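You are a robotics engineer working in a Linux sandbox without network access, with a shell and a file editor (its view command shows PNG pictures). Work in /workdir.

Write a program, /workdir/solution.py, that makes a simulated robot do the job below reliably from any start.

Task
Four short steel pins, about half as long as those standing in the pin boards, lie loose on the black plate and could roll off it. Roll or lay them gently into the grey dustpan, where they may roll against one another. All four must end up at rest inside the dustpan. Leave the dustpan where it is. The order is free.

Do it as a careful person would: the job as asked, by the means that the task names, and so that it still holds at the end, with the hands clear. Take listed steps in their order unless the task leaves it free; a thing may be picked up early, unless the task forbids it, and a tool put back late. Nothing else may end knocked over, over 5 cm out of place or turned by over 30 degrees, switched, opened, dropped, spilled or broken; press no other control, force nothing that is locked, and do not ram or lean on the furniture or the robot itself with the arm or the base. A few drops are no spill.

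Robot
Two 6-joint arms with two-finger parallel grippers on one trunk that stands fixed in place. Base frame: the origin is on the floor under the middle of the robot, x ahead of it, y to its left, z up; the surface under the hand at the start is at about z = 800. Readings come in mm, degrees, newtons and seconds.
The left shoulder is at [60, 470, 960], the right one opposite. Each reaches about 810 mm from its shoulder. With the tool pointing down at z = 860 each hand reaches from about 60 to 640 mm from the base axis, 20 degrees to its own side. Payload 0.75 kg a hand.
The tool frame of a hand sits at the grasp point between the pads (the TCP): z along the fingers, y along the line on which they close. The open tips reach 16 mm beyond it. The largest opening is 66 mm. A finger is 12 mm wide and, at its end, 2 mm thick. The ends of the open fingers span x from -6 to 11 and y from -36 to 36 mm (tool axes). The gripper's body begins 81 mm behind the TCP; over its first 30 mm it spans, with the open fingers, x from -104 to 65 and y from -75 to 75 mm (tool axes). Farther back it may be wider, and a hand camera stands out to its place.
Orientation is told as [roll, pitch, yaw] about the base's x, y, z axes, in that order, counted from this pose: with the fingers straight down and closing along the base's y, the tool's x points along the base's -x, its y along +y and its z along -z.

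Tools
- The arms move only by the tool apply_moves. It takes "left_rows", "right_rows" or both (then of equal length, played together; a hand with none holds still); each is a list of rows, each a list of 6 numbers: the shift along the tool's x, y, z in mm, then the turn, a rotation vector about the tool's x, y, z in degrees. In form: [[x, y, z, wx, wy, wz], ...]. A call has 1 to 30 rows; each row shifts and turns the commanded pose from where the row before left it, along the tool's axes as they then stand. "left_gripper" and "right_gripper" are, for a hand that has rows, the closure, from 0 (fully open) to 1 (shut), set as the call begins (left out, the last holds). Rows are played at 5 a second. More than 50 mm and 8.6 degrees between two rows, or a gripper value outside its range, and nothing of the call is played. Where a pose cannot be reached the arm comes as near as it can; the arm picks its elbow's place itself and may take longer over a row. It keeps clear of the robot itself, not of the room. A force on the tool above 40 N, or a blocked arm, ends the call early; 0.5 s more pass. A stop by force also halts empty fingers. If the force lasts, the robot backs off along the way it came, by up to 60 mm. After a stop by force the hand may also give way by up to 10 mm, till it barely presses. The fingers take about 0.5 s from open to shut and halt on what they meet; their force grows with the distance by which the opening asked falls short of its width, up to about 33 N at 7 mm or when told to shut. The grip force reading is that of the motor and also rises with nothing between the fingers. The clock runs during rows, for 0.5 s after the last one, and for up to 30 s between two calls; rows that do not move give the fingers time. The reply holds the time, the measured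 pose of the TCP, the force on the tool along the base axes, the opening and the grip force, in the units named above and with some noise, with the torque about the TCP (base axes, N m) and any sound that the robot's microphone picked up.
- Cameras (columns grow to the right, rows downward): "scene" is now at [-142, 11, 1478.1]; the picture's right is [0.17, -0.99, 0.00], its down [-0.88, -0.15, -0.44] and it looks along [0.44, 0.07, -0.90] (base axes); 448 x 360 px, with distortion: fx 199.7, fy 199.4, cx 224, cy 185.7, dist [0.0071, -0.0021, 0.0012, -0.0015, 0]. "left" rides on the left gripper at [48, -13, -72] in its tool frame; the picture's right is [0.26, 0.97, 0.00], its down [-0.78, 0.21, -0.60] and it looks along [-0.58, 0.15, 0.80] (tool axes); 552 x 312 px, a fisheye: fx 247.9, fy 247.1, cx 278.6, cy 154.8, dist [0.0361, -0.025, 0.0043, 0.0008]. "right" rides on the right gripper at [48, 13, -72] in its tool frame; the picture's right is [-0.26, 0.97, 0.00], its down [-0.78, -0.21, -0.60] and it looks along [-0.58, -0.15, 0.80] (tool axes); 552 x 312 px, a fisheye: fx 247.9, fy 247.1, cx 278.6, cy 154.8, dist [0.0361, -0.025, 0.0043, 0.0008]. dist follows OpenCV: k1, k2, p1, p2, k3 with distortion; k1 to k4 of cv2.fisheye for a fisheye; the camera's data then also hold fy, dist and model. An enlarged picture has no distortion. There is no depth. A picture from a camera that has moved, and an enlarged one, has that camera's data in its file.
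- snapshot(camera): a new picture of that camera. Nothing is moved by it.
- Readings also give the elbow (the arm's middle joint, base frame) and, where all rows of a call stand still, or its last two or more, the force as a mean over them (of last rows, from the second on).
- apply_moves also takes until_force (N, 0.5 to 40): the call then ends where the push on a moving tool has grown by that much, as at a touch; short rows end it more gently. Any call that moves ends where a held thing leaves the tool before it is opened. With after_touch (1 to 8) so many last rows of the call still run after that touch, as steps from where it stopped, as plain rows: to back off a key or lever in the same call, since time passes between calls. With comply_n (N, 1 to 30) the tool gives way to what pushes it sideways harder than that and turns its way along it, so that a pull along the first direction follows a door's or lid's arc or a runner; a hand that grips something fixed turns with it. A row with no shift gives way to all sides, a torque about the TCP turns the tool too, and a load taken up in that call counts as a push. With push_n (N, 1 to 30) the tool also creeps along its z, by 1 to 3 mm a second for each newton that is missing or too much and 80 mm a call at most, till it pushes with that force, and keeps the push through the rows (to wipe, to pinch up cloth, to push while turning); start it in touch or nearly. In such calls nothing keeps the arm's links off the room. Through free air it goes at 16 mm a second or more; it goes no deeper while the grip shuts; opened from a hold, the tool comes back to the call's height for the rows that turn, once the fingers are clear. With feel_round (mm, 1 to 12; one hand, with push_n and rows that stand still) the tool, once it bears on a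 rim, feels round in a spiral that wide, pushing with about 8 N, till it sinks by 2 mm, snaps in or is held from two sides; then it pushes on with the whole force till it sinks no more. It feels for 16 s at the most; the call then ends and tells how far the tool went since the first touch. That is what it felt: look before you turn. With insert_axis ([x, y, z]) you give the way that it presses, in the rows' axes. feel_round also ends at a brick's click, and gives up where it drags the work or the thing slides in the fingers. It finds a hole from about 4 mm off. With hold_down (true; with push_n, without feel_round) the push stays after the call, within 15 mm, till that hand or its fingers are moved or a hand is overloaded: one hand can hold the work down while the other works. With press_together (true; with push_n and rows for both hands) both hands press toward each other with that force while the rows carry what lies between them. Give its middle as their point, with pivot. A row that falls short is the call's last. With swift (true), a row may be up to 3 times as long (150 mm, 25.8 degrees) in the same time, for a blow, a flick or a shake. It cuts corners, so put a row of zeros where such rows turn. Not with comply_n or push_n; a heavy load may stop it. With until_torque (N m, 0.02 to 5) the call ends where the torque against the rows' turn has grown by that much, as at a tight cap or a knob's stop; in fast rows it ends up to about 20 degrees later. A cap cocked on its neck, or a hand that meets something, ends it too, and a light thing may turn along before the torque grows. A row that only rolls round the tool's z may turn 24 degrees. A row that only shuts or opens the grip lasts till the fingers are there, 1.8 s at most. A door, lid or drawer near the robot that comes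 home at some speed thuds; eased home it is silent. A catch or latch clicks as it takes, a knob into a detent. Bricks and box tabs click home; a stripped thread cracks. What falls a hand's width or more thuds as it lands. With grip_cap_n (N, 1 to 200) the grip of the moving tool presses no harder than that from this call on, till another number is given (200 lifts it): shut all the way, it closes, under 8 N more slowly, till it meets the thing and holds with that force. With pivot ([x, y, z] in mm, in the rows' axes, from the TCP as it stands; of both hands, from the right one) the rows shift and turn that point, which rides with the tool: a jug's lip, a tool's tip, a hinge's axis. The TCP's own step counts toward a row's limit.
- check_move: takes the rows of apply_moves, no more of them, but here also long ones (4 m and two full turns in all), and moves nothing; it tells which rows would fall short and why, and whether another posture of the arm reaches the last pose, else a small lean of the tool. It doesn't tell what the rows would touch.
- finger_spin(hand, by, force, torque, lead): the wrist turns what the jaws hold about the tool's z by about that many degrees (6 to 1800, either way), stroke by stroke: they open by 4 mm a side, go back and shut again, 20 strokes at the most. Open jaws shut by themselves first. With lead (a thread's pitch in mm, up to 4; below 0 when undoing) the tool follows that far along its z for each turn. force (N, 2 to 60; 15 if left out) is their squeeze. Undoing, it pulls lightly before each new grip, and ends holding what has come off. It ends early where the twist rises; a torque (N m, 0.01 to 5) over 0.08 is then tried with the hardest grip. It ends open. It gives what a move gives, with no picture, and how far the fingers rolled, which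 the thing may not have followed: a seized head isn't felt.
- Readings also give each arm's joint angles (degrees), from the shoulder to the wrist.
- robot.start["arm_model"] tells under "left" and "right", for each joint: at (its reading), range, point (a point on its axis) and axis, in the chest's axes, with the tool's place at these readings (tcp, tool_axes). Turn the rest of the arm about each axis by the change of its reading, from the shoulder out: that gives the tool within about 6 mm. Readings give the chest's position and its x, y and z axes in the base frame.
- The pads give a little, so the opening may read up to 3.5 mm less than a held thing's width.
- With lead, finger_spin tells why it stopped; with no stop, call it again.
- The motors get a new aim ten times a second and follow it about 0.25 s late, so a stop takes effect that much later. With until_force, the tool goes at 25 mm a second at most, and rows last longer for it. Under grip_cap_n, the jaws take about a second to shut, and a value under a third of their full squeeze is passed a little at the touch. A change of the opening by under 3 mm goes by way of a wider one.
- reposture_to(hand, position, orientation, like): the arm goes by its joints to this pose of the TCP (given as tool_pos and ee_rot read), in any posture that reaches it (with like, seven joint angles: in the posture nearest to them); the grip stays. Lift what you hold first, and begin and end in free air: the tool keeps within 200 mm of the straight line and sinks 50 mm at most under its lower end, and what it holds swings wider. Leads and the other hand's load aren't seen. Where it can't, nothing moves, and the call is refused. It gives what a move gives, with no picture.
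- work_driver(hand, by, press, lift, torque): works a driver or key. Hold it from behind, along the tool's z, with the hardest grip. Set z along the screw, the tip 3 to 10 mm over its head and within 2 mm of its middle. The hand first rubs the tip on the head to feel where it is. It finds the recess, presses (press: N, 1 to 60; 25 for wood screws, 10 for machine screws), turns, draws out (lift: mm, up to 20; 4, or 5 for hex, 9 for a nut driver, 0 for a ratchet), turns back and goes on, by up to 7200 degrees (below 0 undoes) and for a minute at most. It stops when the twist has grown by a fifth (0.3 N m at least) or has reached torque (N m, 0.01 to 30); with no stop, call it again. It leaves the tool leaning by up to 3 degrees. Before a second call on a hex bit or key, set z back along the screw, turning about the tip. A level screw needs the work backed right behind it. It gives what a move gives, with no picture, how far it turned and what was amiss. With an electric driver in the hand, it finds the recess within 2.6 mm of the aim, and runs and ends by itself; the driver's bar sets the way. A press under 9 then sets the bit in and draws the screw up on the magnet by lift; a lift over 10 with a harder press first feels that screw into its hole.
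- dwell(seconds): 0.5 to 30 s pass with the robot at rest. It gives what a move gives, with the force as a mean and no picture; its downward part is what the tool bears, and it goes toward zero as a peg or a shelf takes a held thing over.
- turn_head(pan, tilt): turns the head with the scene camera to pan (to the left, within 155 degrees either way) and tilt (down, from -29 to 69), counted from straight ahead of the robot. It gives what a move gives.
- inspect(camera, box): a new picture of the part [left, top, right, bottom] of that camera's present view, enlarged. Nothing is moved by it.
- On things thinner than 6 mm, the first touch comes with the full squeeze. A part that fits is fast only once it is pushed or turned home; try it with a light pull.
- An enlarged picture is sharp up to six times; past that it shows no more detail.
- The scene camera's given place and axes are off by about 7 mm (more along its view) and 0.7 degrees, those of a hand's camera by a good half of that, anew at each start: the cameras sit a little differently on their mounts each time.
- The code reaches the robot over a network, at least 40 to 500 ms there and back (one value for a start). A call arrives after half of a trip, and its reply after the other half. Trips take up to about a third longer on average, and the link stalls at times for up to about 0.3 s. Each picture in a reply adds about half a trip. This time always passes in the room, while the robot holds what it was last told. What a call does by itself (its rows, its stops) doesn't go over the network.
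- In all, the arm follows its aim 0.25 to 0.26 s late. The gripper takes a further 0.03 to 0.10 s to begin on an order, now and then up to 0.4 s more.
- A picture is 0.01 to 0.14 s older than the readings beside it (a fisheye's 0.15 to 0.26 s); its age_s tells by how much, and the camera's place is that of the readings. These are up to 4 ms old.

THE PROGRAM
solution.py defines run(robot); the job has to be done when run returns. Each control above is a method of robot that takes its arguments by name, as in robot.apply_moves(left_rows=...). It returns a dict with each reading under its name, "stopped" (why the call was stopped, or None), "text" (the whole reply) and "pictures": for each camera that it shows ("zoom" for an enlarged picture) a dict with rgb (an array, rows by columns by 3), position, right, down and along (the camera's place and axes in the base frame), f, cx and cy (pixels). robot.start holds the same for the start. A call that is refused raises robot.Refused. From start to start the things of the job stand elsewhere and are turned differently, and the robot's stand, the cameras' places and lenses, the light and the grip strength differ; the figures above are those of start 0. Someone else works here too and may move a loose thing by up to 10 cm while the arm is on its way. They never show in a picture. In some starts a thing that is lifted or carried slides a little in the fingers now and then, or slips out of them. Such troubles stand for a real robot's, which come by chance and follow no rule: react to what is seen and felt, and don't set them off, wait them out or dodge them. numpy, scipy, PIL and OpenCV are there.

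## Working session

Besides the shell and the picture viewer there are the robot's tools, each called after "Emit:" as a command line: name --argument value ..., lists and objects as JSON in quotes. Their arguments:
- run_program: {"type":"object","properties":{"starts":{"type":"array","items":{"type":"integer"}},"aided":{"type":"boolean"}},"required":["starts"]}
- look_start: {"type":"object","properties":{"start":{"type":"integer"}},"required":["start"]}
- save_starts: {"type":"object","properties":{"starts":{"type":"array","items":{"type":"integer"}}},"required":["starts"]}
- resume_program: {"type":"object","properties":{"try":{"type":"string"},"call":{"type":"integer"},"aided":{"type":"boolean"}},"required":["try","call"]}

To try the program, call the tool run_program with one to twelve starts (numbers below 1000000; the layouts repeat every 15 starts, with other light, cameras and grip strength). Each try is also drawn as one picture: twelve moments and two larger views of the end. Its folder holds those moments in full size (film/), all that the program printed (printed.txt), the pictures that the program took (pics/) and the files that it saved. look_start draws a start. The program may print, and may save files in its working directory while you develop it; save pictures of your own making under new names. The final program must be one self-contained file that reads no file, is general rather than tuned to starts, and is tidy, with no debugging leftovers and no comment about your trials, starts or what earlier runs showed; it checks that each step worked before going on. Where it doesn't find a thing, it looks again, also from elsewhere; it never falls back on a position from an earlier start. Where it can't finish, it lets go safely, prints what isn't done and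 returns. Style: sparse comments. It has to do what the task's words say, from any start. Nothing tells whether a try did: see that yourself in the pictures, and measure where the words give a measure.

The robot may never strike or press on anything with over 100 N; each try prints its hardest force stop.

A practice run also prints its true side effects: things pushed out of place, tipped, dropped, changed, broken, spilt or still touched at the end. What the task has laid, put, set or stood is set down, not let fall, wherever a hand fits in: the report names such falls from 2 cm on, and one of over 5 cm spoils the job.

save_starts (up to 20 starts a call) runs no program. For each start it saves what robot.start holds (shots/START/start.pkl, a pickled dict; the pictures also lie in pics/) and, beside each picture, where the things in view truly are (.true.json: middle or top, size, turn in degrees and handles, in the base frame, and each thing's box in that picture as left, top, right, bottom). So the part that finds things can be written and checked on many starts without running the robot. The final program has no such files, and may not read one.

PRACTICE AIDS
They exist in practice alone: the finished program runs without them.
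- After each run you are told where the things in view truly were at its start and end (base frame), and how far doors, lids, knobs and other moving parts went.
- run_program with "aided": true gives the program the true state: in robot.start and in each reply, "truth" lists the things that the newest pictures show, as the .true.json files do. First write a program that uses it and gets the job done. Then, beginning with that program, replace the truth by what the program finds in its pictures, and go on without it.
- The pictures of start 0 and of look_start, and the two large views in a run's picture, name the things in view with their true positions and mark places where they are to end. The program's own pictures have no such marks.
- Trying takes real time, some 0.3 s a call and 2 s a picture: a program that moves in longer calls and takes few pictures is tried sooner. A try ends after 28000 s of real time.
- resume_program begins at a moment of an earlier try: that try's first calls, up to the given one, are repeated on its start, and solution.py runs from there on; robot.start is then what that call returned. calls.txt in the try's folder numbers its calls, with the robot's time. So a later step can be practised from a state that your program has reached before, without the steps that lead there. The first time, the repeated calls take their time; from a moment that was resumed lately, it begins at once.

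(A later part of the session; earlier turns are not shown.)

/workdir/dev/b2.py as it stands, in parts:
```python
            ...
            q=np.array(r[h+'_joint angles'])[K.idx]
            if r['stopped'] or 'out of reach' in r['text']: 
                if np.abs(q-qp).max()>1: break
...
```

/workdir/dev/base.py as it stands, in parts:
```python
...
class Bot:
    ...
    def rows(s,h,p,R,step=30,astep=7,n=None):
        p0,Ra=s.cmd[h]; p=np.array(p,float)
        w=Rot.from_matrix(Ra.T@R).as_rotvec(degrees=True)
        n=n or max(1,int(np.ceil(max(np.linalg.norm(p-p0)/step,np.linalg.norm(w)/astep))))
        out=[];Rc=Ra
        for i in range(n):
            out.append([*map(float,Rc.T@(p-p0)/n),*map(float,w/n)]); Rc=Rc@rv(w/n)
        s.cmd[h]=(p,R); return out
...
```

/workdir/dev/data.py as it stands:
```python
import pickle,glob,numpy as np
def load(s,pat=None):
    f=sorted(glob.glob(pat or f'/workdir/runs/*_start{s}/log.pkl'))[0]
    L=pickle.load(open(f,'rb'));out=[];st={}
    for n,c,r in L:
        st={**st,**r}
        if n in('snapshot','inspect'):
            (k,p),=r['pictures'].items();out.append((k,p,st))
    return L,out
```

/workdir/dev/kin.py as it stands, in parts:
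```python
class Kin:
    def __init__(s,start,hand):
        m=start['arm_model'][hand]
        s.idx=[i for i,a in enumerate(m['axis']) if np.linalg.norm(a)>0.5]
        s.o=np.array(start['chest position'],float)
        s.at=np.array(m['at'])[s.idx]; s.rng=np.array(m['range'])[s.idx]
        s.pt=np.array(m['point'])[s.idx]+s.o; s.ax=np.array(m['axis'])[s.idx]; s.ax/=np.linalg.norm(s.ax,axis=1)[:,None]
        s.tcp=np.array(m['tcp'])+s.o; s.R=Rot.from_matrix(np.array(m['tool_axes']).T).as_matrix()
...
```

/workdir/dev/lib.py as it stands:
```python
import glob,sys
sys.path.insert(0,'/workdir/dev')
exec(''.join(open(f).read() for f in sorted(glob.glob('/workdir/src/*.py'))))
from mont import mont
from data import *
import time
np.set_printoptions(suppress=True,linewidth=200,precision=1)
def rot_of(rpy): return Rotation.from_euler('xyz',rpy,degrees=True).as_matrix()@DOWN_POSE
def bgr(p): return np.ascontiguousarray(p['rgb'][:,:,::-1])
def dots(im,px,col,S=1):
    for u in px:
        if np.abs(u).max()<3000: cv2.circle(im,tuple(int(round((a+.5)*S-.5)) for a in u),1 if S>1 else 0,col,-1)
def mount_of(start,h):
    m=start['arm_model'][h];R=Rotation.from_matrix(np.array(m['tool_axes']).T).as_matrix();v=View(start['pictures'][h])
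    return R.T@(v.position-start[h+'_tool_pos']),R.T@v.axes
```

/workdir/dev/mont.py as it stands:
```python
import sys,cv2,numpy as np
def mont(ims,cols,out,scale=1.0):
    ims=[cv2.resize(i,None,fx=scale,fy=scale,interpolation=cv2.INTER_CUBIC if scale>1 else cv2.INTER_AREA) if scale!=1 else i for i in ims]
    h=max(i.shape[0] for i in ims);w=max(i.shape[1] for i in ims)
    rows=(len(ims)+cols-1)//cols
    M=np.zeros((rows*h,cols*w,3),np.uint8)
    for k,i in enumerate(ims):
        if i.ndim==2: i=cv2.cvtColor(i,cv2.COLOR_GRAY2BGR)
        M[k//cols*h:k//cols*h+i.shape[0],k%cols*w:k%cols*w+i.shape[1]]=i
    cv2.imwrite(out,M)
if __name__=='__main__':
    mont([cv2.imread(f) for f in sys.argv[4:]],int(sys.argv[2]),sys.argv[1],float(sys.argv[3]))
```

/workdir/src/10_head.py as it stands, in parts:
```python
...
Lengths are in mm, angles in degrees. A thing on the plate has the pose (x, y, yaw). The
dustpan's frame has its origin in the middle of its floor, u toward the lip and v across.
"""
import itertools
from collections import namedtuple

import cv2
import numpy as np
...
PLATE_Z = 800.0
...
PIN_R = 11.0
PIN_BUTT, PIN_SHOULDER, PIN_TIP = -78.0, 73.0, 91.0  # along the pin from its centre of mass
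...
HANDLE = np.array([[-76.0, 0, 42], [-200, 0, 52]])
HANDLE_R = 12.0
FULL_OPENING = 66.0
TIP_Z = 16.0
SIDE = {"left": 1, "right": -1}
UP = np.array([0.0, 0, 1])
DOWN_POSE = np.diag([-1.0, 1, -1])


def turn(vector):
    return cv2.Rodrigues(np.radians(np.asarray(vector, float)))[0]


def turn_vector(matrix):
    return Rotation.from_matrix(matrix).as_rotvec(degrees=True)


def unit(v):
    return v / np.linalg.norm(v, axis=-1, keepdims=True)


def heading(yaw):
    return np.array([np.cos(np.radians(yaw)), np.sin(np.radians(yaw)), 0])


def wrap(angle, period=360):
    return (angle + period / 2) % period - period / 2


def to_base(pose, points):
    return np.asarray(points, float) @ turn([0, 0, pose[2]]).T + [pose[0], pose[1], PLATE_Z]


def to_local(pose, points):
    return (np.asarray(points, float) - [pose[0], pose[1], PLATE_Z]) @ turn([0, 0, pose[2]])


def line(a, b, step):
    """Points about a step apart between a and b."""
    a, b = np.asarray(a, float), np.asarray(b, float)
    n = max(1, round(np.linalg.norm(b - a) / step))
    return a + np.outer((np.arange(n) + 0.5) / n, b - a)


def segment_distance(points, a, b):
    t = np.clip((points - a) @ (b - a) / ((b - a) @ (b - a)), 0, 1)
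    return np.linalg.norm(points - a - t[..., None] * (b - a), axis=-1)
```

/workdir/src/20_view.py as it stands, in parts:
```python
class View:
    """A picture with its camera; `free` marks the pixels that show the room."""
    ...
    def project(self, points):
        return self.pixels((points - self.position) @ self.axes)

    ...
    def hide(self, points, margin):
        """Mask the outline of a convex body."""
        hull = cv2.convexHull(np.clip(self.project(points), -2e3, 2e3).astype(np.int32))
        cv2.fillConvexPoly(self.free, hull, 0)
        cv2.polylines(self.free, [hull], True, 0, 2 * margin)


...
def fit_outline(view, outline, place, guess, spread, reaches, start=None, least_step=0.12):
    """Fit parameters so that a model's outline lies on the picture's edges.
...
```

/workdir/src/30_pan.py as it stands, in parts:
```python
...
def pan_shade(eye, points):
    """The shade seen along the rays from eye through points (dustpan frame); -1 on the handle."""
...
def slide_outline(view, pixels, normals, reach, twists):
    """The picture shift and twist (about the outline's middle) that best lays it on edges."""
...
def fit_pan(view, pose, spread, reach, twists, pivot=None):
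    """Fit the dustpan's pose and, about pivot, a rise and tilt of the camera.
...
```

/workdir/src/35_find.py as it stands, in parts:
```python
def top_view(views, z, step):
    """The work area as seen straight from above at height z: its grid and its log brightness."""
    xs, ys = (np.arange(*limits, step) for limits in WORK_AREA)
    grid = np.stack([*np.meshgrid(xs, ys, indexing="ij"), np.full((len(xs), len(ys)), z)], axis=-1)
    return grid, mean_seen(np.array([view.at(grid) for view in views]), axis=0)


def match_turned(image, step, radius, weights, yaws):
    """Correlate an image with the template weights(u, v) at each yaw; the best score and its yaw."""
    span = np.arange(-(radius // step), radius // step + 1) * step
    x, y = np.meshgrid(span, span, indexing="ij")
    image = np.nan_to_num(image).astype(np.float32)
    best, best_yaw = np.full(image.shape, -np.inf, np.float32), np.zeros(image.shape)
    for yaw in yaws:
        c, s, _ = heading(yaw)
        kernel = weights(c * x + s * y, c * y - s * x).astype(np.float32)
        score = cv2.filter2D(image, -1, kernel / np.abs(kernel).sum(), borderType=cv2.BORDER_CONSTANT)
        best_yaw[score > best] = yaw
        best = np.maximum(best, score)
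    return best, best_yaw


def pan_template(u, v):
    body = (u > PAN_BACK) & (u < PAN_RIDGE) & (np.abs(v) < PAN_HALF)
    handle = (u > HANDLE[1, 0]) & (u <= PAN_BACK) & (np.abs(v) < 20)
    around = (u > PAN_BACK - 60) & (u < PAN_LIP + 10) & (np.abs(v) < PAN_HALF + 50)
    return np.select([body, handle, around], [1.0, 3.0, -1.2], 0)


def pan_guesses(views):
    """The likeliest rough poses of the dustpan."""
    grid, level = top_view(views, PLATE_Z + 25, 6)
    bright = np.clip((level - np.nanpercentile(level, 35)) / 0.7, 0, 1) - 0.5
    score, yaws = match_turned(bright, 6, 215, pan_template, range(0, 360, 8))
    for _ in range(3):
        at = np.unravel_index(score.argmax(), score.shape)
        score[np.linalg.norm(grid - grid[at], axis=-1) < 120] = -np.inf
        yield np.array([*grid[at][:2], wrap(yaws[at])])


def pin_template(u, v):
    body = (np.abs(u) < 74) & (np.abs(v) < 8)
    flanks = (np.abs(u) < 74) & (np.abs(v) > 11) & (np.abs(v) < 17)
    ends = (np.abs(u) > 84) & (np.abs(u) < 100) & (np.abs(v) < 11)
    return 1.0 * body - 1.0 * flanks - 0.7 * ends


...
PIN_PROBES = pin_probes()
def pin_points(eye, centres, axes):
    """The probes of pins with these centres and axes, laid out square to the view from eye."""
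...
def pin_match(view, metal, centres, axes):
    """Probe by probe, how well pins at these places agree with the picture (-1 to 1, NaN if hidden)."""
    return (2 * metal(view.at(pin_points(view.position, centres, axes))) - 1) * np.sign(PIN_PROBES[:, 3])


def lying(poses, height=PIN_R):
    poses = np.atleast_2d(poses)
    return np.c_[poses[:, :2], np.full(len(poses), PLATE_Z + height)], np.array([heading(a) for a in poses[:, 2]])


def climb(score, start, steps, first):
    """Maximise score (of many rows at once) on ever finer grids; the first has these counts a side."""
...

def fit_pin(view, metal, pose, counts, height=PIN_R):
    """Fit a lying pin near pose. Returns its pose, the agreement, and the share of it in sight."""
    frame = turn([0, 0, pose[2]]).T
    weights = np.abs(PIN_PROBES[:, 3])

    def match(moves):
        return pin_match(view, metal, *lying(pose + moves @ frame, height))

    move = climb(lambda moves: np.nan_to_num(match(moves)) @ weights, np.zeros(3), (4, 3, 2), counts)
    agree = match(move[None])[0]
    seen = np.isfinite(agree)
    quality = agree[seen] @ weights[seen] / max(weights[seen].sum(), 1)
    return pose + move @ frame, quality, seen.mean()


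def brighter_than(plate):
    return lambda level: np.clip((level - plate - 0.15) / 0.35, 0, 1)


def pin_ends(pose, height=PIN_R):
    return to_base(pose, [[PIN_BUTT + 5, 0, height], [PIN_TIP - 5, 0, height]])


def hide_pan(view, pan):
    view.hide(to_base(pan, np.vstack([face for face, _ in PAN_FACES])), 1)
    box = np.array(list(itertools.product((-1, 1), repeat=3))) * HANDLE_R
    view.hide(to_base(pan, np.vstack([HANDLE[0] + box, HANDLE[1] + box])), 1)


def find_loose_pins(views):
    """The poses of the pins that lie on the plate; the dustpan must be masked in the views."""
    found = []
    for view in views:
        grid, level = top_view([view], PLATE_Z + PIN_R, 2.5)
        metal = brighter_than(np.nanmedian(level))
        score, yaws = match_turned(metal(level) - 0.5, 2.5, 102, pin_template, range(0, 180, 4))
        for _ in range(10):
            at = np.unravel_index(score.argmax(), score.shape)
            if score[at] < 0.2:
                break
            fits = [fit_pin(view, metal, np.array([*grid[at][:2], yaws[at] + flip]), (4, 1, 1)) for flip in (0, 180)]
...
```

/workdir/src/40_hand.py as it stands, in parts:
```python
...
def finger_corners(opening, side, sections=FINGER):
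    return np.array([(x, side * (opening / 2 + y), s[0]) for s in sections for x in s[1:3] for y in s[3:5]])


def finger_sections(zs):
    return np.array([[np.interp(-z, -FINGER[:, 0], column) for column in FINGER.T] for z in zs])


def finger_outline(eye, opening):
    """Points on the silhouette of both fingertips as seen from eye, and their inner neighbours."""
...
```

View /workdir/dev/m1.png

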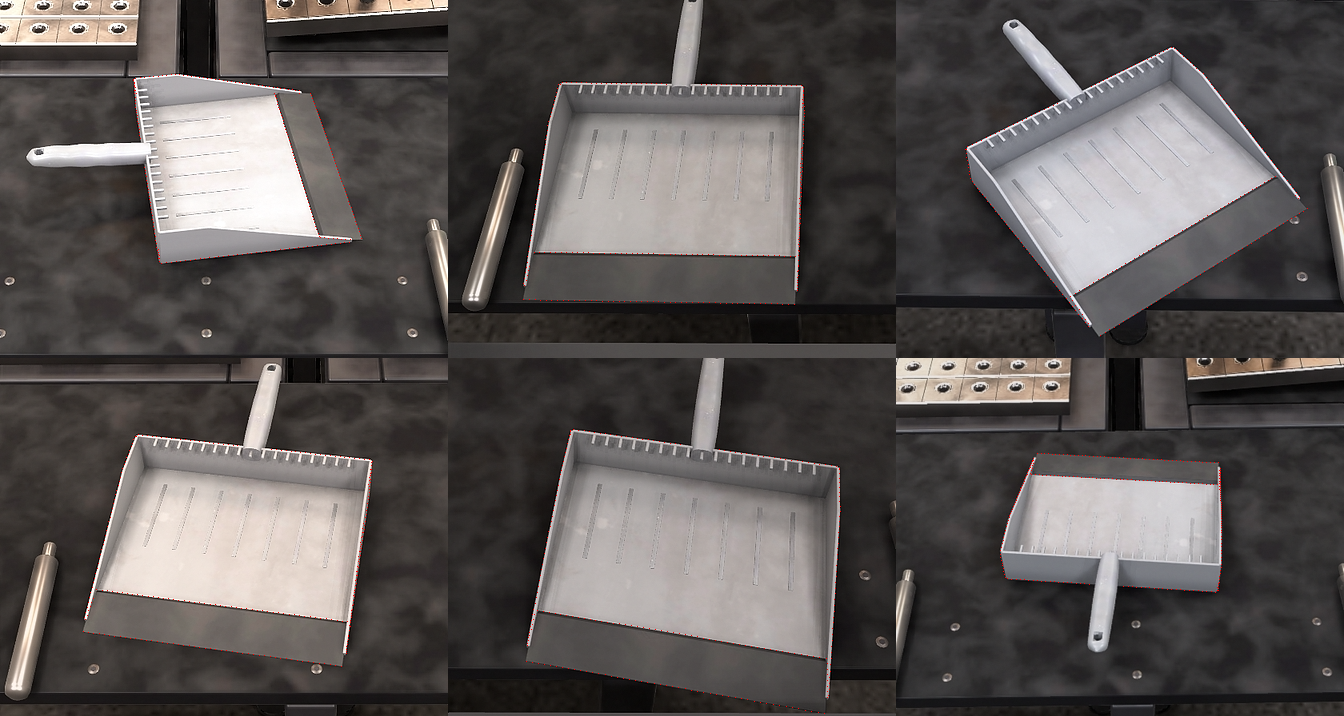

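```bash
cd /workdir && python3 - <<'E'
s=open('src/35_find.py').read()
a=s.index('def match_turned');b=s.index('def pin_template')
s=s[:a]+'''def match_turned(image, step, radius, weights, yaws):
    """Correlate an image with the template weights(u, v, yaw); the best score and its yaw."""
    span = np.arange(-(radius // step), radius // step + 1) * step
    x, y = np.meshgrid(span, span, indexing="ij")
    image = np.nan_to_num(image).astype(np.float32)
    best, best_yaw = np.full(image.shape, -np.inf, np.float32), np.zeros(image.shape)
    for yaw in yaws:
        c, s, _ = heading(yaw)
        kernel = weights(c * x + s * y, c * y - s * x, yaw).astype(np.float32)
        score = cv2.filter2D(image, -1, kernel / np.abs(kernel).sum(), borderType=cv2.BORDER_CONSTANT)
        best_yaw[score > best] = yaw
        best = np.maximum(best, score)
    return best, best_yaw


def pan_guesses(views):
    """The likeliest rough poses of the dustpan."""
    def template(u, v, yaw):
        eye = to_local([*np.mean(WORK_AREA, axis=1), yaw], views[0].position)
        shade = pan_shade(eye, np.dstack([u, v, 0 * u]))
        bright = np.isin(shade, (-1, 2)).astype(np.uint8)
        inner, outer = cv2.erode(bright, np.ones((7, 7))), cv2.dilate(bright, np.ones((7, 7)))
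        return np.select([inner > 0, bright > 0, outer > 0], [0.3, 1, -1], 0)

    grid, level = top_view(views, PLATE_Z, 6)
    bright = np.clip((level - np.nanpercentile(level, 35) - 0.4) / 0.5, 0, 1) - 0.5
    score, yaws = match_turned(bright, 6, 260, template, range(0, 360, 6))
    for _ in range(3):
        at = np.unravel_index(score.argmax(), score.shape)
        score[np.linalg.norm(grid - grid[at], axis=-1) < 60] = -np.inf
        yield np.array([*grid[at][:2], wrap(yaws[at])])


'''+s[b:].replace('def pin_template(u, v):','def pin_template(u, v, _):')
open('src/35_find.py','w').write(s)
E
cat > dev/b3.py <<'E'
exec(open('dev/lib.py').read())
for s in range(15,30):
    L,o=load(s);P=[t for t in L[0][2]['truth'] if 'top' in t][0];pose=np.array([*P['top'][:2],P['yaw']])
    t0=time.time();vs=[View(o[1][1]),View(o[2][1])];v=View(o[3][1])
    sp=np.array([30,30,10,8,.5,.5])
    ref,rs,rn=fit_pan(v,pose,sp,30,[0])
    out=f'{s} {rs:.2f} {rn} |'
    for k,g in enumerate(pan_guesses(vs)):
        x,sh,n=fit_pan(v,g,sp,25,range(-6,7,3))
        d=x[:3]-ref[:3];d[2]=wrap(d[2]);e=g-ref[:3];e[2]=wrap(e[2])
        out+=f' g{e.round()} {d.round()} {sh:.2f} {n} |' if k==0 else f'{sh:.2f} '
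    T=np.array([t['centre'][:2] for t in o[0][2]['truth'] if t['name'].startswith('short')])-[6,0]
    for w in vs:
        w.position=w.position+ref[3]*UP;w.axes=turn([*ref[4:],0])@w.axes;hide_pan(w,ref)
    pins=find_loose_pins(vs);off=ref[:2]-pose[:2]
    print(out,f'{time.time()-t0:.1f}s',end=' ')
    for p,q,se in pins:
        d=p[:2]-off-T;d=d[np.linalg.norm(d,axis=1).argmin()];print(f'[{d[0]:.0f} {d[1]:.0f} {wrap(p[2]):.0f} q{q:.2f} s{se:.1f}]',end=' ')
    print()
E
python3 dev/b3.py
```

```text
15 1.00 257 | g[  4. -10.  -1.] [-0. -0. -0.] 1.00 257 |0.55 0.41  1.7s [5 -2 0 q0.90 s1.0] [-1 0 0 q0.89 s1.0] [5 -3 0 q0.88 s1.0] [-0 0 0 q0.87 s1.0] [253 -103 -92 q0.60 s1.0] [462 80 -84 q0.55 s1.0] [423 212 0 q0.54 s1.0] [406 -92 92 q0.52 s1.0] [355 -104 -90 q0.48 s1.0] [420 -212 -1 q0.47 s1.0] [-123 -241 -88 q0.43 s1.0] [348 58 92 q0.34 s1.0] 
16 1.00 283 | g[-5. -9.  1.] [-0. -0.  0.] 1.00 283 |0.56 0.45  1.8s [-1 -1 0 q0.88 s1.0] [-2 1 0 q0.87 s1.0] [-2 1 -0 q0.87 s1.0] [-1 -1 1 q0.86 s1.0] [245 -98 -93 q0.61 s1.0] [414 211 0 q0.55 s1.0] [399 -92 90 q0.48 s1.0] [344 -183 -92 q0.46 s1.0] [-173 229 -88 q0.44 s1.0] [398 179 -90 q0.40 s1.0] [-172 11 89 q0.37 s1.0] [344 -20 -94 q0.34 s1.0] [344 1 -92 q0.34 s1.0] 
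17 1.00 289 | g[ 15. -16.  -1.] [ 0. -0.  0.] 1.00 289 |0.20 0.20  1.6s [-1 1 0 q0.90 s1.0] [-1 0 1 q0.88 s1.0] [1 -2 0 q0.88 s1.0] [1 -1 0 q0.85 s1.0] [252 -103 -92 q0.58 s1.0] [409 -94 92 q0.49 s1.0] [354 -105 -91 q0.45 s1.0] [409 249 -93 q0.45 s1.0] [-174 -170 -88 q0.44 s1.0] [349 -145 95 q0.39 s1.0] [-173 109 88 q0.37 s1.0] [-172 -15 89 q0.39 s1.0] [350 72 -92 q0.36 s1.0] 
18 0.96 239 | g[18. -2. -3.] [ 0.  0. -0.] 0.96 239 |0.54 0.57  1.5s [-2 -0 0 q0.89 s1.0] [-3 -0 1 q0.89 s1.0] [1 -3 0 q0.88 s1.0] [1 -3 0 q0.87 s1.0] [251 -102 -90 q0.56 s1.0] [-223 235 -88 q0.44 s1.0] [351 -118 92 q0.41 s1.0] [-221 42 89 q0.37 s1.0] [-224 -69 -88 q0.36 s1.0] [331 -7 86 q0.33 s1.0] 
19 0.99 272 | g[9. 8. 1.] [ 0.  0. -0.] 0.99 271 |0.42 0.45  1.7s [-0 2 -1 q0.88 s1.0] [-1 -1 0 q0.87 s1.0] [-2 -1 0 q0.86 s1.0] [0 2 -1 q0.82 s1.0] [245 -101 -90 q0.58 s1.0] [416 208 -0 q0.54 s1.0] [401 -96 91 q0.52 s1.0] [453 85 -86 q0.51 s1.0] [415 -216 -2 q0.47 s1.0] [346 -94 92 q0.46 s1.0] [402 139 89 q0.42 s1.0] [-124 199 -88 q0.43 s1.0] [348 33 92 q0.29 s1.0] [333 -43 -86 q0.29 s1.0] 
20 0.96 231 | g[16. 13.  0.] [0. 0. 0.] 0.96 231 |0.49 0.22  1.5s [-1 -0 -0 q0.86 s1.0] [-1 -0 -0 q0.85 s1.0] [-0 0 -1 q0.85 s1.0] [-0 -0 -1 q0.84 s1.0] [-225 222 -90 q0.82 s0.7] [247 -81 90 q0.59 s1.0] [-224 19 -89 q0.64 s0.8] [348 -191 -91 q0.44 s1.0] [346 -150 95 q0.38 s1.0] [347 -26 -94 q0.36 s1.0] [345 48 -95 q0.33 s1.0] 
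21 0.97 236 | g[-2. -1. -0.] [-0.  0.  0.] 0.97 236 |0.49 0.26  1.5s [0 -1 1 q0.88 s1.0] [-2 2 0 q0.87 s1.0] [1 -1 1 q0.87 s1.0] [-2 3 0 q0.85 s1.0] [246 -97 -92 q0.58 s1.0] [-223 230 -88 q0.44 s1.0] [346 -162 92 q0.41 s1.0] [-221 15 89 q0.37 s1.0] [344 65 -92 q0.34 s1.0] [342 -63 -94 q0.33 s1.0] 
22 0.97 278 | g[13. -2.  2.] [0. 0. 0.] 0.97 278 |0.43 0.58  1.6s [-3 -0 0 q0.91 s1.0] [-5 -1 1 q0.90 s1.0] [5 -3 1 q0.88 s1.0] [6 -4 1 q0.87 s1.0] [257 -101 -92 q0.59 s1.0] [-173 -229 90 q0.80 s0.7] [406 -92 91 q0.51 s1.0] [-170 98 -88 q0.67 s0.7] [360 -191 92 q0.45 s1.0] [400 199 -90 q0.41 s1.0] [353 68 94 q0.37 s1.0] [344 63 92 q0.35 s1.0] 
23 0.93 226 | g[-4.  5. -4.] [-0.  0. -0.] 0.92 225 |0.25 0.17  1.6s [-5 -2 1 q0.91 s1.0] [-3 -2 0 q0.91 s1.0] [8 -6 1 q0.87 s1.0] [5 -5 1 q0.87 s1.0] [259 -102 -91 q0.60 s1.0] [405 -92 92 q0.50 s1.0] [361 -186 -90 q0.42 s1.0] [-171 215 90 q0.43 s1.0] [399 198 90 q0.39 s1.0] [-168 44 89 q0.37 s1.0] [346 -64 -92 q0.35 s1.0] [357 36 -91 q0.33 s1.0] [343 59 92 q0.33 s1.0] 
24 1.00 274 | g[ 9. -6.  3.] [ 0. -0.  0.] 1.00 274 |0.56 0.45  1.6s [0 2 -1 q0.91 s1.0] [1 2 -1 q0.89 s1.0] [-2 -2 0 q0.87 s1.0] [-1 -1 0 q0.86 s1.0] [246 -105 -90 q0.57 s1.0] [404 -96 90 q0.51 s1.0] [345 -105 -90 q0.49 s1.0] [-174 -224 90 q0.53 s0.9] [406 242 88 q0.42 s1.0] [403 87 -90 q0.42 s1.0] [-175 42 90 q0.44 s0.9] [346 64 90 q0.39 s1.0] [332 -69 -86 q0.34 s1.0] [347 34 91 q0.33 s1.0] 
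25 0.96 231 | g[ 3.  2. -3.] [ 0.  0. -0.] 0.96 231 |0.23 0.21  1.5s [-1 -0 0 q0.88 s1.0] [-1 -1 0 q0.87 s1.0] [-1 -0 0 q0.86 s1.0] [-0 -1 0 q0.86 s1.0] [247 -101 -93 q0.60 s1.0] [-224 -208 -88 q0.43 s1.0] [349 -184 93 q0.40 s1.0] [347 -146 94 q0.40 s1.0] [-222 54 88 q0.37 s1.0] [348 -34 91 q0.32 s1.0] [346 2 -95 q0.32 s1.0] 
26 0.96 231 | g[ 8.  2. -1.] [ 0. -0.  0.] 0.96 231 |0.22 0.96  1.6s [2 1 -0 q0.88 s1.0] [3 1 -0 q0.87 s1.0] [-3 1 -0 q0.85 s1.0] [-4 1 -0 q0.85 s1.0] [243 -102 -93 q0.60 s1.0] [-222 -199 -89 q0.43 s1.0] [343 -167 92 q0.41 s1.0] [-224 73 88 q0.36 s1.0] [352 54 91 q0.36 s1.0] [349 -146 94 q0.37 s0.9] [345 -25 -95 q0.31 s1.0] 
27 0.95 233 | g[ 8. -5.  2.] [ 0. -0.  0.] 0.95 233 |0.16 0.23  1.6s [1 2 0 q0.91 s1.0] [2 2 0 q0.90 s1.0] [-3 0 -0 q0.86 s1.0] [-1 0 -0 q0.85 s1.0] [245 -103 -92 q0.60 s1.0] [347 -91 91 q0.44 s1.0] [-173 -249 88 q0.43 s1.0] [349 15 91 q0.39 s1.0] [351 -147 94 q0.36 s1.0] [-171 -23 -89 q0.35 s1.0] [-175 -46 88 q0.36 s1.0] [355 69 -93 q0.33 s1.0] 
28 0.96 232 | g[ 12. -14.  -1.] [-0. -0.  0.] 0.96 232 |0.49 0.16  1.6s [1 1 -1 q0.87 s1.0] [1 1 -1 q0.87 s1.0] [-1 -3 0 q0.85 s1.0] [-0 -2 0 q0.84 s1.0] [245 -102 -92 q0.63 s0.9] [416 209 -0 q0.56 s1.0] [453 71 -86 q0.56 s1.0] [401 287 89 q0.51 s1.0] [401 -98 90 q0.50 s1.0] [413 -215 -2 q0.49 s1.0] [481 -140 -87 q0.45 s1.0] [-122 -213 88 q0.83 s0.5] [344 -90 94 q0.43 s1.0] [346 32 91 q0.33 s1.0] 
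29 1.00 260 | g[21. -3. -1.] [ 0.  0. -0.] 1.00 260 |1.00 0.17  1.6s [-3 -1 0 q0.90 s1.0] [-5 -2 1 q0.89 s1.0] [6 -3 1 q0.87 s1.0] [5 -3 1 q0.87 s1.0] [256 -102 -91 q0.60 s1.0] [407 -77 -90 q0.49 s1.0] [361 -184 93 q0.44 s1.0] [-173 -223 -88 q0.43 s1.0] [401 175 -90 q0.41 s1.0] [351 -144 92 q0.49 s0.8] [354 -20 -93 q0.37 s1.0] [346 41 92 q0.36 s1.0] [-170 59 89 q0.35 s1.0] 
```

```bash
cd /workdir && python3 - <<'E'
s=open('src/10_head.py').read()
s=s.replace('''dustpan's frame has its origin in the middle of its floor, u toward the lip and v across.
''','''dustpan's frame has its origin in the middle of its floor, u toward the lip and v across.
A hand's pose is (x, y, z, yaw, roll, pitch): it rolls about the pin and pitches along it.
''')
s=s.replace("from collections import namedtuple\n","from collections import namedtuple\nfrom types import SimpleNamespace\n")
s=s.replace('''DOWN_POSE = np.diag([-1.0, 1, -1])
''','''DOWN_POSE = np.diag([-1.0, 1, -1])


class Setback(Exception):
    """A step did not go as planned."""
''')
s=s.replace('''    return np.array([np.cos(np.radians(yaw)), np.sin(np.radians(yaw)), 0])
''','''    return np.stack([np.cos(np.radians(yaw)), np.sin(np.radians(yaw)), np.zeros(np.shape(yaw))], axis=-1)


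def bearing(vector):
    return np.degrees(np.arctan2(vector[..., 1], vector[..., 0]))
''')
open('src/10_head.py','w').write(s)
s=open('src/35_find.py').read()
s=s.replace("np.array([heading(a) for a in poses[:, 2]])","heading(poses[:, 2])")
a=s.index('def fit_pin')
s=s[:a]+'''def fit_pin(view, metal, pose, counts, height=PIN_R):
    """Fit a lying pin near pose. Returns its pose, its score (up to 1) and the share in sight."""
    frame = turn([0, 0, pose[2]]).T
    weights = np.abs(PIN_PROBES[:, 3]) / np.abs(PIN_PROBES[:, 3]).sum()

    def match(moves):
        return pin_match(view, metal, *lying(pose + moves @ frame, height))

    move = climb(lambda moves: np.nan_to_num(match(moves)) @ weights, np.zeros(3), (4, 3, 2), counts)
    agree = match(move[None])[0]
    return pose + move @ frame, np.nan_to_num(agree) @ weights, np.isfinite(agree) @ weights


def brighter_than(plate):
    return lambda level: np.clip((level - plate - 0.15) / 0.35, 0, 1)


def pin_ends(pose, height=PIN_R):
    return to_base(pose, [[PIN_BUTT + 5, 0, height], [PIN_TIP - 5, 0, height]])


def hide_pan(view, pan):
    view.hide(to_base(pan, np.vstack([face for face, _ in PAN_FACES])), 1)
    box = np.array(list(itertools.product((-1, 1), repeat=3))) * HANDLE_R
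    view.hide(to_base(pan, np.vstack([HANDLE[0] + box, HANDLE[1] + box])), 1)


def pin_candidates(view):
    """Scores and poses of what may be pins on the plate; the dustpan must be masked in the view."""
    grid, level = top_view([view], PLATE_Z + PIN_R, 2.5)
    metal = brighter_than(np.nanmedian(level))
    match, yaws = match_turned(metal(level) - 0.5, 2.5, 102, pin_template, range(0, 180, 4))
    for _ in range(10):
        at = np.unravel_index(match.argmax(), match.shape)
        if match[at] < 0.2:
            return
        fits = [fit_pin(view, metal, np.array([*grid[at][:2], yaws[at] + flip]), (4, 1, 1)) for flip in (0, 180)]
        pose, score, _ = max(fits, key=lambda fit: fit[1])
        match[segment_distance(grid, *pin_ends(pose)) < 16] = -np.inf
        yield score, pose


def distinct_pins(candidates):
    """The candidates' poses, best first, without those that overlap a better one."""
    pins = []
    for _, pose in sorted(candidates, key=lambda candidate: -candidate[0]):
        spine = line(*pin_ends(pose), 10)
        if all(segment_distance(spine, *pin_ends(other)).min() > 14 for other in pins):
            pins.append(pose)
    return pins


def refind_pin(view, pose):
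    """A pin's pose in a close view, or None if it does not lie near pose."""
    around = [(s, t, PIN_R) for s in range(-80, 121, 10) for t in range(-90, 91, 6)]
    levels = view.at(to_base(pose, around))
    if np.isfinite(levels).sum() < 20:
        return None
    pose, score, seen = fit_pin(view, brighter_than(np.nanpercentile(levels, 40)), pose, (6, 6, 3))
    return pose if seen > 0.3 and score > 0.5 * seen else None


'''
open('src/35_find.py','w').write(s)
E
cat >> src/40_hand.py <<'E'
def hand_points(opening):
    """Points on the fingers and on the hand's body, in the tool frame."""
    sections = finger_sections(np.r_[TIP_Z, 13, np.arange(10, -76, -6)])
    fingers = [(x, side * (opening / 2 + y), z) for z, x0, x1, *ys in sections
               for x in (x0, (x0 + x1) / 2, x1) for y in ys for side in (1, -1)]
    rail = itertools.product((-20, 0, 20), range(-75, 76, 10), (-76,))
    top = itertools.product((-35, 35), range(-75, 76, 10), (-97,))
    camera = itertools.product((44, 55, 66), (-24, -12, 0, 12, 24), (-70, -92))
    spare = itertools.product((-104, -82, -60), (-21, -7, 7, 21), (-95, -118, -140))
    return np.array(fingers), np.array([*rail, *top, *camera, *spare], float)


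def tool_axes(pose):
    return Rotation.from_euler("ZXY", pose[..., 3:] * [1, 1, -1], degrees=True).as_matrix() @ DOWN_POSE


def on_tool(pose, points):
    return points @ tool_axes(pose).T + pose[:3]


def shifted(pose, shift):
    return pose + np.r_[shift, 0, 0, 0]


def backed_off(pose, distance):
    """The pose drawn back from a pin, square to it and along the fingers."""
    return shifted(pose, distance * turn([0, 0, pose[3]]) @ turn([pose[4], 0, 0]) @ UP)


def between(a, b, step):
    n = int(np.ceil(max(np.linalg.norm(b[:3] - a[:3]) / step, np.linalg.norm(b[3:] - a[3:]) / 6, 1)))
    return np.linspace(a, b, n + 1)[1:]


E
cat > src/50_arm.py <<'E'
class Arm:
    """One arm. Its poses are true ones: the readings, corrected by what its camera has seen."""

    def __init__(self, robot, hand):
        self.robot, self.hand = robot, hand
        start, model = robot.start, robot.start["arm_model"][hand]
        chest, origin = np.array(start["chest axes"]), np.array(start["chest position"])
        self.used = np.linalg.norm(model["axis"], axis=1) > 0.5
        self.zero = np.array(model["at"])[self.used]
        self.joint_points = np.array(model["point"])[self.used] @ chest + origin
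        self.joint_axes = unit(np.array(model["axis"])[self.used] @ chest)
        self.zero_tcp = np.array(model["tcp"]) @ chest + origin
        self.zero_axes = Rotation.from_matrix((np.array(model["tool_axes"]) @ chest).T).as_matrix()
        self.shoulder = self.joint_points[1]
        self.rest = np.array([190.0, 430 * SIDE[hand], 1060, 0, 0, 0])
        camera = View(start["pictures"][hand])
        self.mount = (camera.position - self.zero_tcp) @ self.zero_axes
        self.mount_axes = self.zero_axes.T @ camera.axes
        self.mount_error, self.tilt, self.rise = np.zeros(3), np.zeros(3), 0.0
        self.sense = np.zeros(6)
        self.read(start)
        self.command = self.reading

    def read(self, reply):
        angles = Rotation.from_euler("xyz", reply[f"{self.hand}_ee_rot"], degrees=True)
        self.reading = np.array(reply[f"{self.hand}_tool_pos"], float), angles.as_matrix() @ DOWN_POSE
        self.joints = self.solve(*self.reading, np.array(reply[f"{self.hand}_joint angles"])[self.used])
        self.opening = reply[f"{self.hand}_grip_width"]

    def forward(self, joints):
        """The TCP, the tool's axes and the Jacobian at these joint angles."""
        spin, shift, axes, points = np.eye(3), np.zeros(3), [], []
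        for axis, point, angle in zip(self.joint_axes, self.joint_points, joints - self.zero):
            axes.append(spin @ axis)
            points.append(spin @ point + shift)
            spin = spin @ turn(axis * angle)
            shift = points[-1] - spin @ point
        tcp = spin @ self.zero_tcp + shift
        return tcp, spin @ self.zero_axes, np.hstack([np.cross(axes, tcp - np.array(points)), axes]).T

    def solve(self, position, axes, joints):
        scale = np.repeat([1, WRIST], 3)
        for _ in range(40):
            tcp, now, jacobian = self.forward(joints)
            error = scale * np.r_[position - tcp, cv2.Rodrigues(axes @ now.T)[0].ravel()]
            if np.linalg.norm(error) < 0.05:
                break
            jacobian *= scale[:, None]
            change = np.linalg.solve(jacobian.T @ jacobian + 50 * np.eye(6), jacobian.T @ error)
            joints = joints + np.degrees(change) * min(1, 0.3 / np.abs(change).max())
        return joints

    def lag(self, joints, sense):
        """How far friction and sag leave the joints behind their command."""
        reach = np.linalg.norm(self.forward(joints)[0][:2] - self.shoulder[:2])
        friction = np.array([0.15, 0.3 + 0.0014 * reach, 0.35, 0.1, 0.2, 0.15])
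        return friction * (sense - [0, 1, 0, 0, 0, 0])

    def waist(self, position):
        return turn([0, 0, bearing(position - self.shoulder)])

    def unwound(self, yaw):
        """The same yaw, counted from the middle of the wrist's range."""
        ahead = -35 * SIDE[self.hand]
        return wrap(yaw - ahead) + ahead

    @property
    def pose(self):
        position, axes = self.reading
        axes = turn(self.waist(position) @ self.tilt) @ axes
        yaw, roll, pitch = Rotation.from_matrix(axes @ DOWN_POSE).as_euler("ZXY", degrees=True)
        return np.array([*(position + self.rise * UP), self.unwound(yaw), roll, -pitch])

    @property
    def holding(self):
        return 2 * PIN_R - 3.5 < self.opening < 2 * PIN_R + 1

    def move(self, *targets, opening=None, step=30):
        """Go through these poses, leading each joint by its friction."""
        joints, commands = self.joints, []
        offset = self.solve(*self.command, joints) - joints - self.lag(joints, self.sense)
        for a, b in zip([self.pose, *targets], targets):
            for pose in between(a, b, step):
                axes = turn(-self.waist(pose[:3]) @ self.tilt) @ tool_axes(pose)
                before, joints = joints, self.solve(pose[:3] - self.rise * UP, axes, joints)
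                self.sense = np.clip(self.sense + 10 * (joints - before), -1, 1)
                commands.append(self.forward(joints + offset + self.lag(joints, self.sense))[:2])
        self.play([row for command in commands for row in self.rows_to(*command)] + [[0] * 6], opening)

    def settle(self, target, tolerance=2.0):
        for _ in range(3):
            if np.linalg.norm(self.pose[:3] - target[:3]) > tolerance:
                self.move(target, step=10)

    def rows_to(self, position, axes):
        shift, now = position - self.command[0], self.command[1]
        spin = turn_vector(now.T @ axes)
        n = int(max(np.linalg.norm(shift) / 48, np.linalg.norm(spin) / 8.2)) + 1
        self.command = position, axes
        return [np.r_[shift / n @ now @ turn(spin * i / n), spin / n].tolist() for i in range(n)]

    def play(self, rows, opening):
        grip = {} if opening is None else {f"{self.hand}_gripper": float(1 - opening / FULL_OPENING)}
        for i in range(0, len(rows), 30):
            reply = self.robot.apply_moves(**{f"{self.hand}_rows": rows[i:i + 30]}, **grip)
            self.read(reply)
            if reply["stopped"] or "out of reach" in reply["text"]:
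                self.command = self.reading
                raise Setback(f"the {self.hand} arm stopped: {reply['stopped'] or 'out of reach'}")

    def grip(self, opening):
        self.play([[0] * 6] * 3, opening)

    def picture(self):
        return View(self.robot.snapshot(camera=self.hand)["pictures"][self.hand])

    def place_camera(self, view):
        """Give a view of this hand's camera its true place, and mask the fingers in it."""
        pose = self.pose
        view.position = on_tool(pose, self.mount + self.mount_error)
        view.axes = tool_axes(pose) @ self.mount_axes
        sections = finger_sections(np.linspace(TIP_Z, -70, 10))
        for side, i in itertools.product((1, -1), range(len(sections) - 1)):
            view.hide(on_tool(pose, finger_corners(self.opening, side, sections[i:i + 2])), 4)
        return view

    def look(self):
        return self.place_camera(self.picture())

    def find_mount(self, view):
        """Find where the camera sits from the fingertips, which must show against something bright."""
        def place(error, points):
            return view.pixels((points - self.mount - error) @ self.mount_axes)

        nominal = np.zeros(3)
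        points, beside = finger_outline(self.mount, self.opening)
        pixels = place(nominal, points)
        slid = slide_outline(view, pixels, unit(place(nominal, beside) - pixels), 24, [0])
        start = least_squares(lambda x: np.r_[(place(x, points) - slid).ravel() / 15, x / 3], nominal).x
        error, share, _ = fit_outline(view, lambda x: finger_outline(self.mount + x, self.opening), place,
                                      nominal, np.full(3, 3.0), (8, 5, 3, 2), start, least_step=0.2)
        if share > 0.6:
            self.mount_error = error
        return share > 0.6

    def sight_pan(self, view, pan, spread):
        """The dustpan's pose in this hand's view, or None; it also tells the hand's tilt and height."""
        tcp = self.pose[:3]
        fit, share, count = fit_pan(view, pan, np.array(spread), 45, (-5, 0, 5), tcp)
        if share < 0.55 or count < 40:
            return None
        self.rise += fit[3]
        self.tilt += np.r_[fit[4:], 0] @ self.waist(tcp)
        return fit[:3]


E
sed -i 's/^TIP_Z = 16.0/TIP_Z, WRIST = 16.0, 200.0  # fingertips beyond the TCP, wrist behind it/' src/10_head.py
cat > dev/b4.py <<'E'
exec(open('dev/lib.py').read())
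class Fake: pass
ims=[]
for s in range(15,30):
    L,o=load(s);P=[t for t in L[0][2]['truth'] if 'top' in t][0];pose=np.array([*P['top'][:2],P['yaw']])
    for h in SIDE:
        rb=Fake();rb.start=L[0][2];a=Arm(rb,h);xs=[x for x in o if x[0]==h]
        k,p,st=xs[1];a.read(st);v=View(p);ok=a.find_mount(v);a.place_camera(v)
        pan=a.sight_pan(v,pose,[10,10,5,6,4,4])
        if pan is None: print(s,h,'no pan');continue
        a.tilt[2]+=pose[2]-pan[2]
        pan=a.sight_pan(a.place_camera(View(p)),pose,[10,10,5,6,4,4])
        out=f'{s} {h[0]} {int(ok)} pan{(pan-pose)[:2]} t{a.tilt} r{a.rise:.0f}'
        for k,p,st in xs[2:-1]:
            a.read(st);v=a.place_camera(View(p));T=np.array([[t['centre'][0]-6,t['centre'][1],t['yaw']+90] for t in st['truth'] if t['name'].startswith('short')])
            t=T[np.linalg.norm(T[:,:2]-[350,150*SIDE[h]],axis=1).argmin()] if k and p is xs[2][1] else T[np.linalg.norm(T[:,:2]-t[:2],axis=1).argmin()]
            t[2]=wrap(t[2],180)
            g=t+np.array([8,-8,2])
            levels=v.at(to_base(g,[(s_,t_,PIN_R) for s_ in range(-80,121,10) for t_ in range(-90,91,6)]))
            f,sc,se=fit_pin(v,brighter_than(np.nanpercentile(levels,40)),g,(6,6,3))
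            out+=f' |{(f-t).round()} {sc/se:.2f} {se:.1f}'
            if s in(15,17) and len(ims)<6:
                im=bgr(p);im[v.free==0,0]=120;px=v.project(pin_points(v.position,*lying(f))[0]);dots(im,px[PIN_PROBES[:,3]<0],(0,0,255));dots(im,px[PIN_PROBES[:,3]>0],(0,255,0));ims.append(im)
        print(out)
mont(ims,3,'dev/m1.png')
E
python3 dev/b4.py
```

```text
15 l 1 pan[1.7 3.9] t[ 1.1 -0.9 -0.6] r3 |[7. 8. 2.] 0.98 1.0 |[5. 7. 1.] 0.96 0.7 |[9. 7. 1.] 0.97 0.8
15 r 1 pan[1.5 0.7] t[2.5 0.8 0.8] r-1 |[8. 9. 1.] 0.97 1.0 |[4. 7. 2.] 0.95 0.7
16 l 1 pan[-2.9 -0.7] t[-1.3  3.8 -2.5] r6 |[ 1. -7.  0.] 0.96 1.0 |[ 1. -7.  0.] 0.98 0.7 |[ 6. -8. -1.] 0.97 0.7
16 r 1 pan[-3.1  6.1] t[-0.1  2.3  2. ] r-2 |[-14.   9.   2.] 0.95 0.9 |[-10.   7.   2.] 0.92 0.6
17 l 1 pan[-2.9 -3.5] t[ 3.9  2.8 -0.9] r-2 |[-20.  -2.   2.] 0.97 0.8 |[-15.  -3.   2.] 0.94 0.6 |[-13.  -2.   2.] 0.94 0.7
17 r 1 pan[0.2 2.5] t[ 5.   1.8 -2.9] r1 |[ 8. 10.  1.] 0.93 1.0 |[4. 8. 2.] 0.93 0.7
18 l 1 pan[-2.  -6.9] t[-3.8  1.5  2.6] r-6 |[-5. -8. -1.] 0.93 1.0 |[-5. -5. -2.] 0.95 0.8 |[-6. -4. -2.] 0.91 0.8
18 r 1 pan[ 2.4 -2.4] t[ 2.9 -0.6 -3.5] r0 |[ 1. -1.  1.] 0.94 1.0 |[-0. -2.  1.] 0.96 0.8 |[ 1. -1.  2.] 0.93 0.8
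19 l 1 pan[-2.1  1.4] t[-1.   0.1  0.6] r6 |[ 7. 10.  0.] 0.99 1.0 |[5. 8. 1.] 1.00 0.7
19 r 1 pan[-4.7  1.9] t[-0.3  1.5  1.6] r-3 |[-14.   2.   0.] 0.95 0.9 |[-9.  2.  0.] 0.89 0.6 |[-11.   2.   0.] 0.91 0.7
20 l 1 pan[1.8 2. ] t[-4.  -1.5 -0.2] r1 |[ 2.  3. -1.] 0.99 1.0 |[ 2.  3. -0.] 0.96 0.8 |[-4. 15.  5.] 0.41 0.3
20 r 1 pan[-0.9  1.7] t[ 4.1  2.4 -2.3] r1 |[-4.  1.  0.] 0.96 1.0 |[-3.  1.  0.] 0.95 0.8
21 l 1 pan[-4.7  0.6] t[ 3.8  2.3 -5.7] r-1 |[-4.  2.  1.] 0.99 1.0 |[-2.  1.  2.] 0.96 0.8
21 r 1 pan[-3.2  2.4] t[-2.1  1.8  1.3] r-3 |[-8.  3. -0.] 0.94 1.0 |[-7.  2.  0.] 0.96 0.7 |[-10.   5.  -1.] 0.87 1.0
22 l 1 pan[2.4 5.1] t[ 0.1 -1.6  1. ] r0 |[11.  6.  1.] 0.96 1.0 |[7. 6. 0.] 0.97 0.7
22 r 1 pan[-0.4  3.3] t[ 4.2 -0.1 -2.2] r-2 |[0. 5. 2.] 0.91 1.0 |[-1.  3.  2.] 0.94 0.7 |[-6.  6.  3.] 0.78 1.0
23 l 1 pan[-2.4  1.9] t[ 3.4  0.1 -3.8] r0 |[-9.  5.  1.] 0.98 0.8 |[-5.  4.  2.] 0.98 0.6 |[-2.  7.  1.] 0.95 0.7
23 r 1 pan[-2.8  1.2] t[-2.3  0.8  2.3] r-5 |[-4.  2.  0.] 0.91 0.9 |[-4.  2.  0.] 0.87 0.6 |[10. -3. -2.] 0.80 0.6
24 l 1 pan[-1.5 -1.8] t[-3.   3.2 -1. ] r4 |[  7. -13.  -2.] 0.95 1.0 |[  4. -12.  -2.] 0.99 0.7
24 r 1 pan[1.1 0.4] t[ 3.4 -0.8 -1.2] r2 |[7. 4. 1.] 0.94 1.0 |[7. 3. 2.] 0.89 0.7 |[6. 4. 2.] 0.89 0.8
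25 l 1 pan[-2.5 -0.1] t[-0.5 -0.3 -1.4] r-4 |[-8. -2. -0.] 0.98 0.9 |[-5. -2.  0.] 0.95 0.6 |[-6. -1. -1.] 0.95 0.7
25 r 1 pan[-2.4 -0. ] t[-1.1  1.   1.6] r2 |[-0. -2.  0.] 0.91 0.9 |[-1. -2.  1.] 0.92 0.6
26 l 1 pan[-1.5  0.7] t[-1.8 -0.9  2.2] r-2 |[-5.  2. -1.] 0.95 0.9 |[-5.  2. -1.] 0.97 0.6 |[-4.  3. -1.] 0.97 0.7
26 r 1 pan[-1.1 -3.9] t[-2.2  1.  -1.7] r-2 |[-6. -7. -1.] 0.91 0.9 |[-7. -4. -1.] 0.91 0.6 |[-4. -4. -1.] 0.88 0.7
27 l 1 pan[0.4 1.8] t[0.4 0.2 2.2] r-4 |[-2. -1.  1.] 0.99 1.0 |[-4. -1.  2.] 0.97 0.8 |[-2.  0.  0.] 0.95 0.8
27 r 1 pan[ 3.9 -0.7] t[ 2.9 -0.8 -3.2] r2 |[ 3. -3.  0.] 0.94 1.0 |[ 1. -3.  0.] 0.95 0.8 |[ 2. -3.  1.] 0.93 0.8
28 l 1 pan[-4.1 -4.6] t[-5.1 -1.4  0.8] r5 |[11. -2. -0.] 0.97 1.0 |[ 9. -2. -1.] 0.99 0.7 |[-5. -4. -2.] 1.00 0.4
28 r 1 pan[3.3 1.1] t[ 4.   1.1 -2.4] r1 |[7. 8. 1.] 0.95 1.0 |[5. 7. 2.] 0.92 0.7
29 l 1 pan[1.3 6.5] t[ 1.8 -1.7 -1. ] r1 |[3. 7. 0.] 0.97 1.0 |[2. 6. 1.] 0.98 0.8 |[5. 6. 1.] 0.93 0.8
29 r 1 pan[-1.9 -1. ] t[-3.1  1.3  2.1] r-2 |[-5. -1. -1.] 0.93 1.0 |[-6. -0. -1.] 0.95 0.8 |[-4. -0. -1.] 0.92 0.8
```

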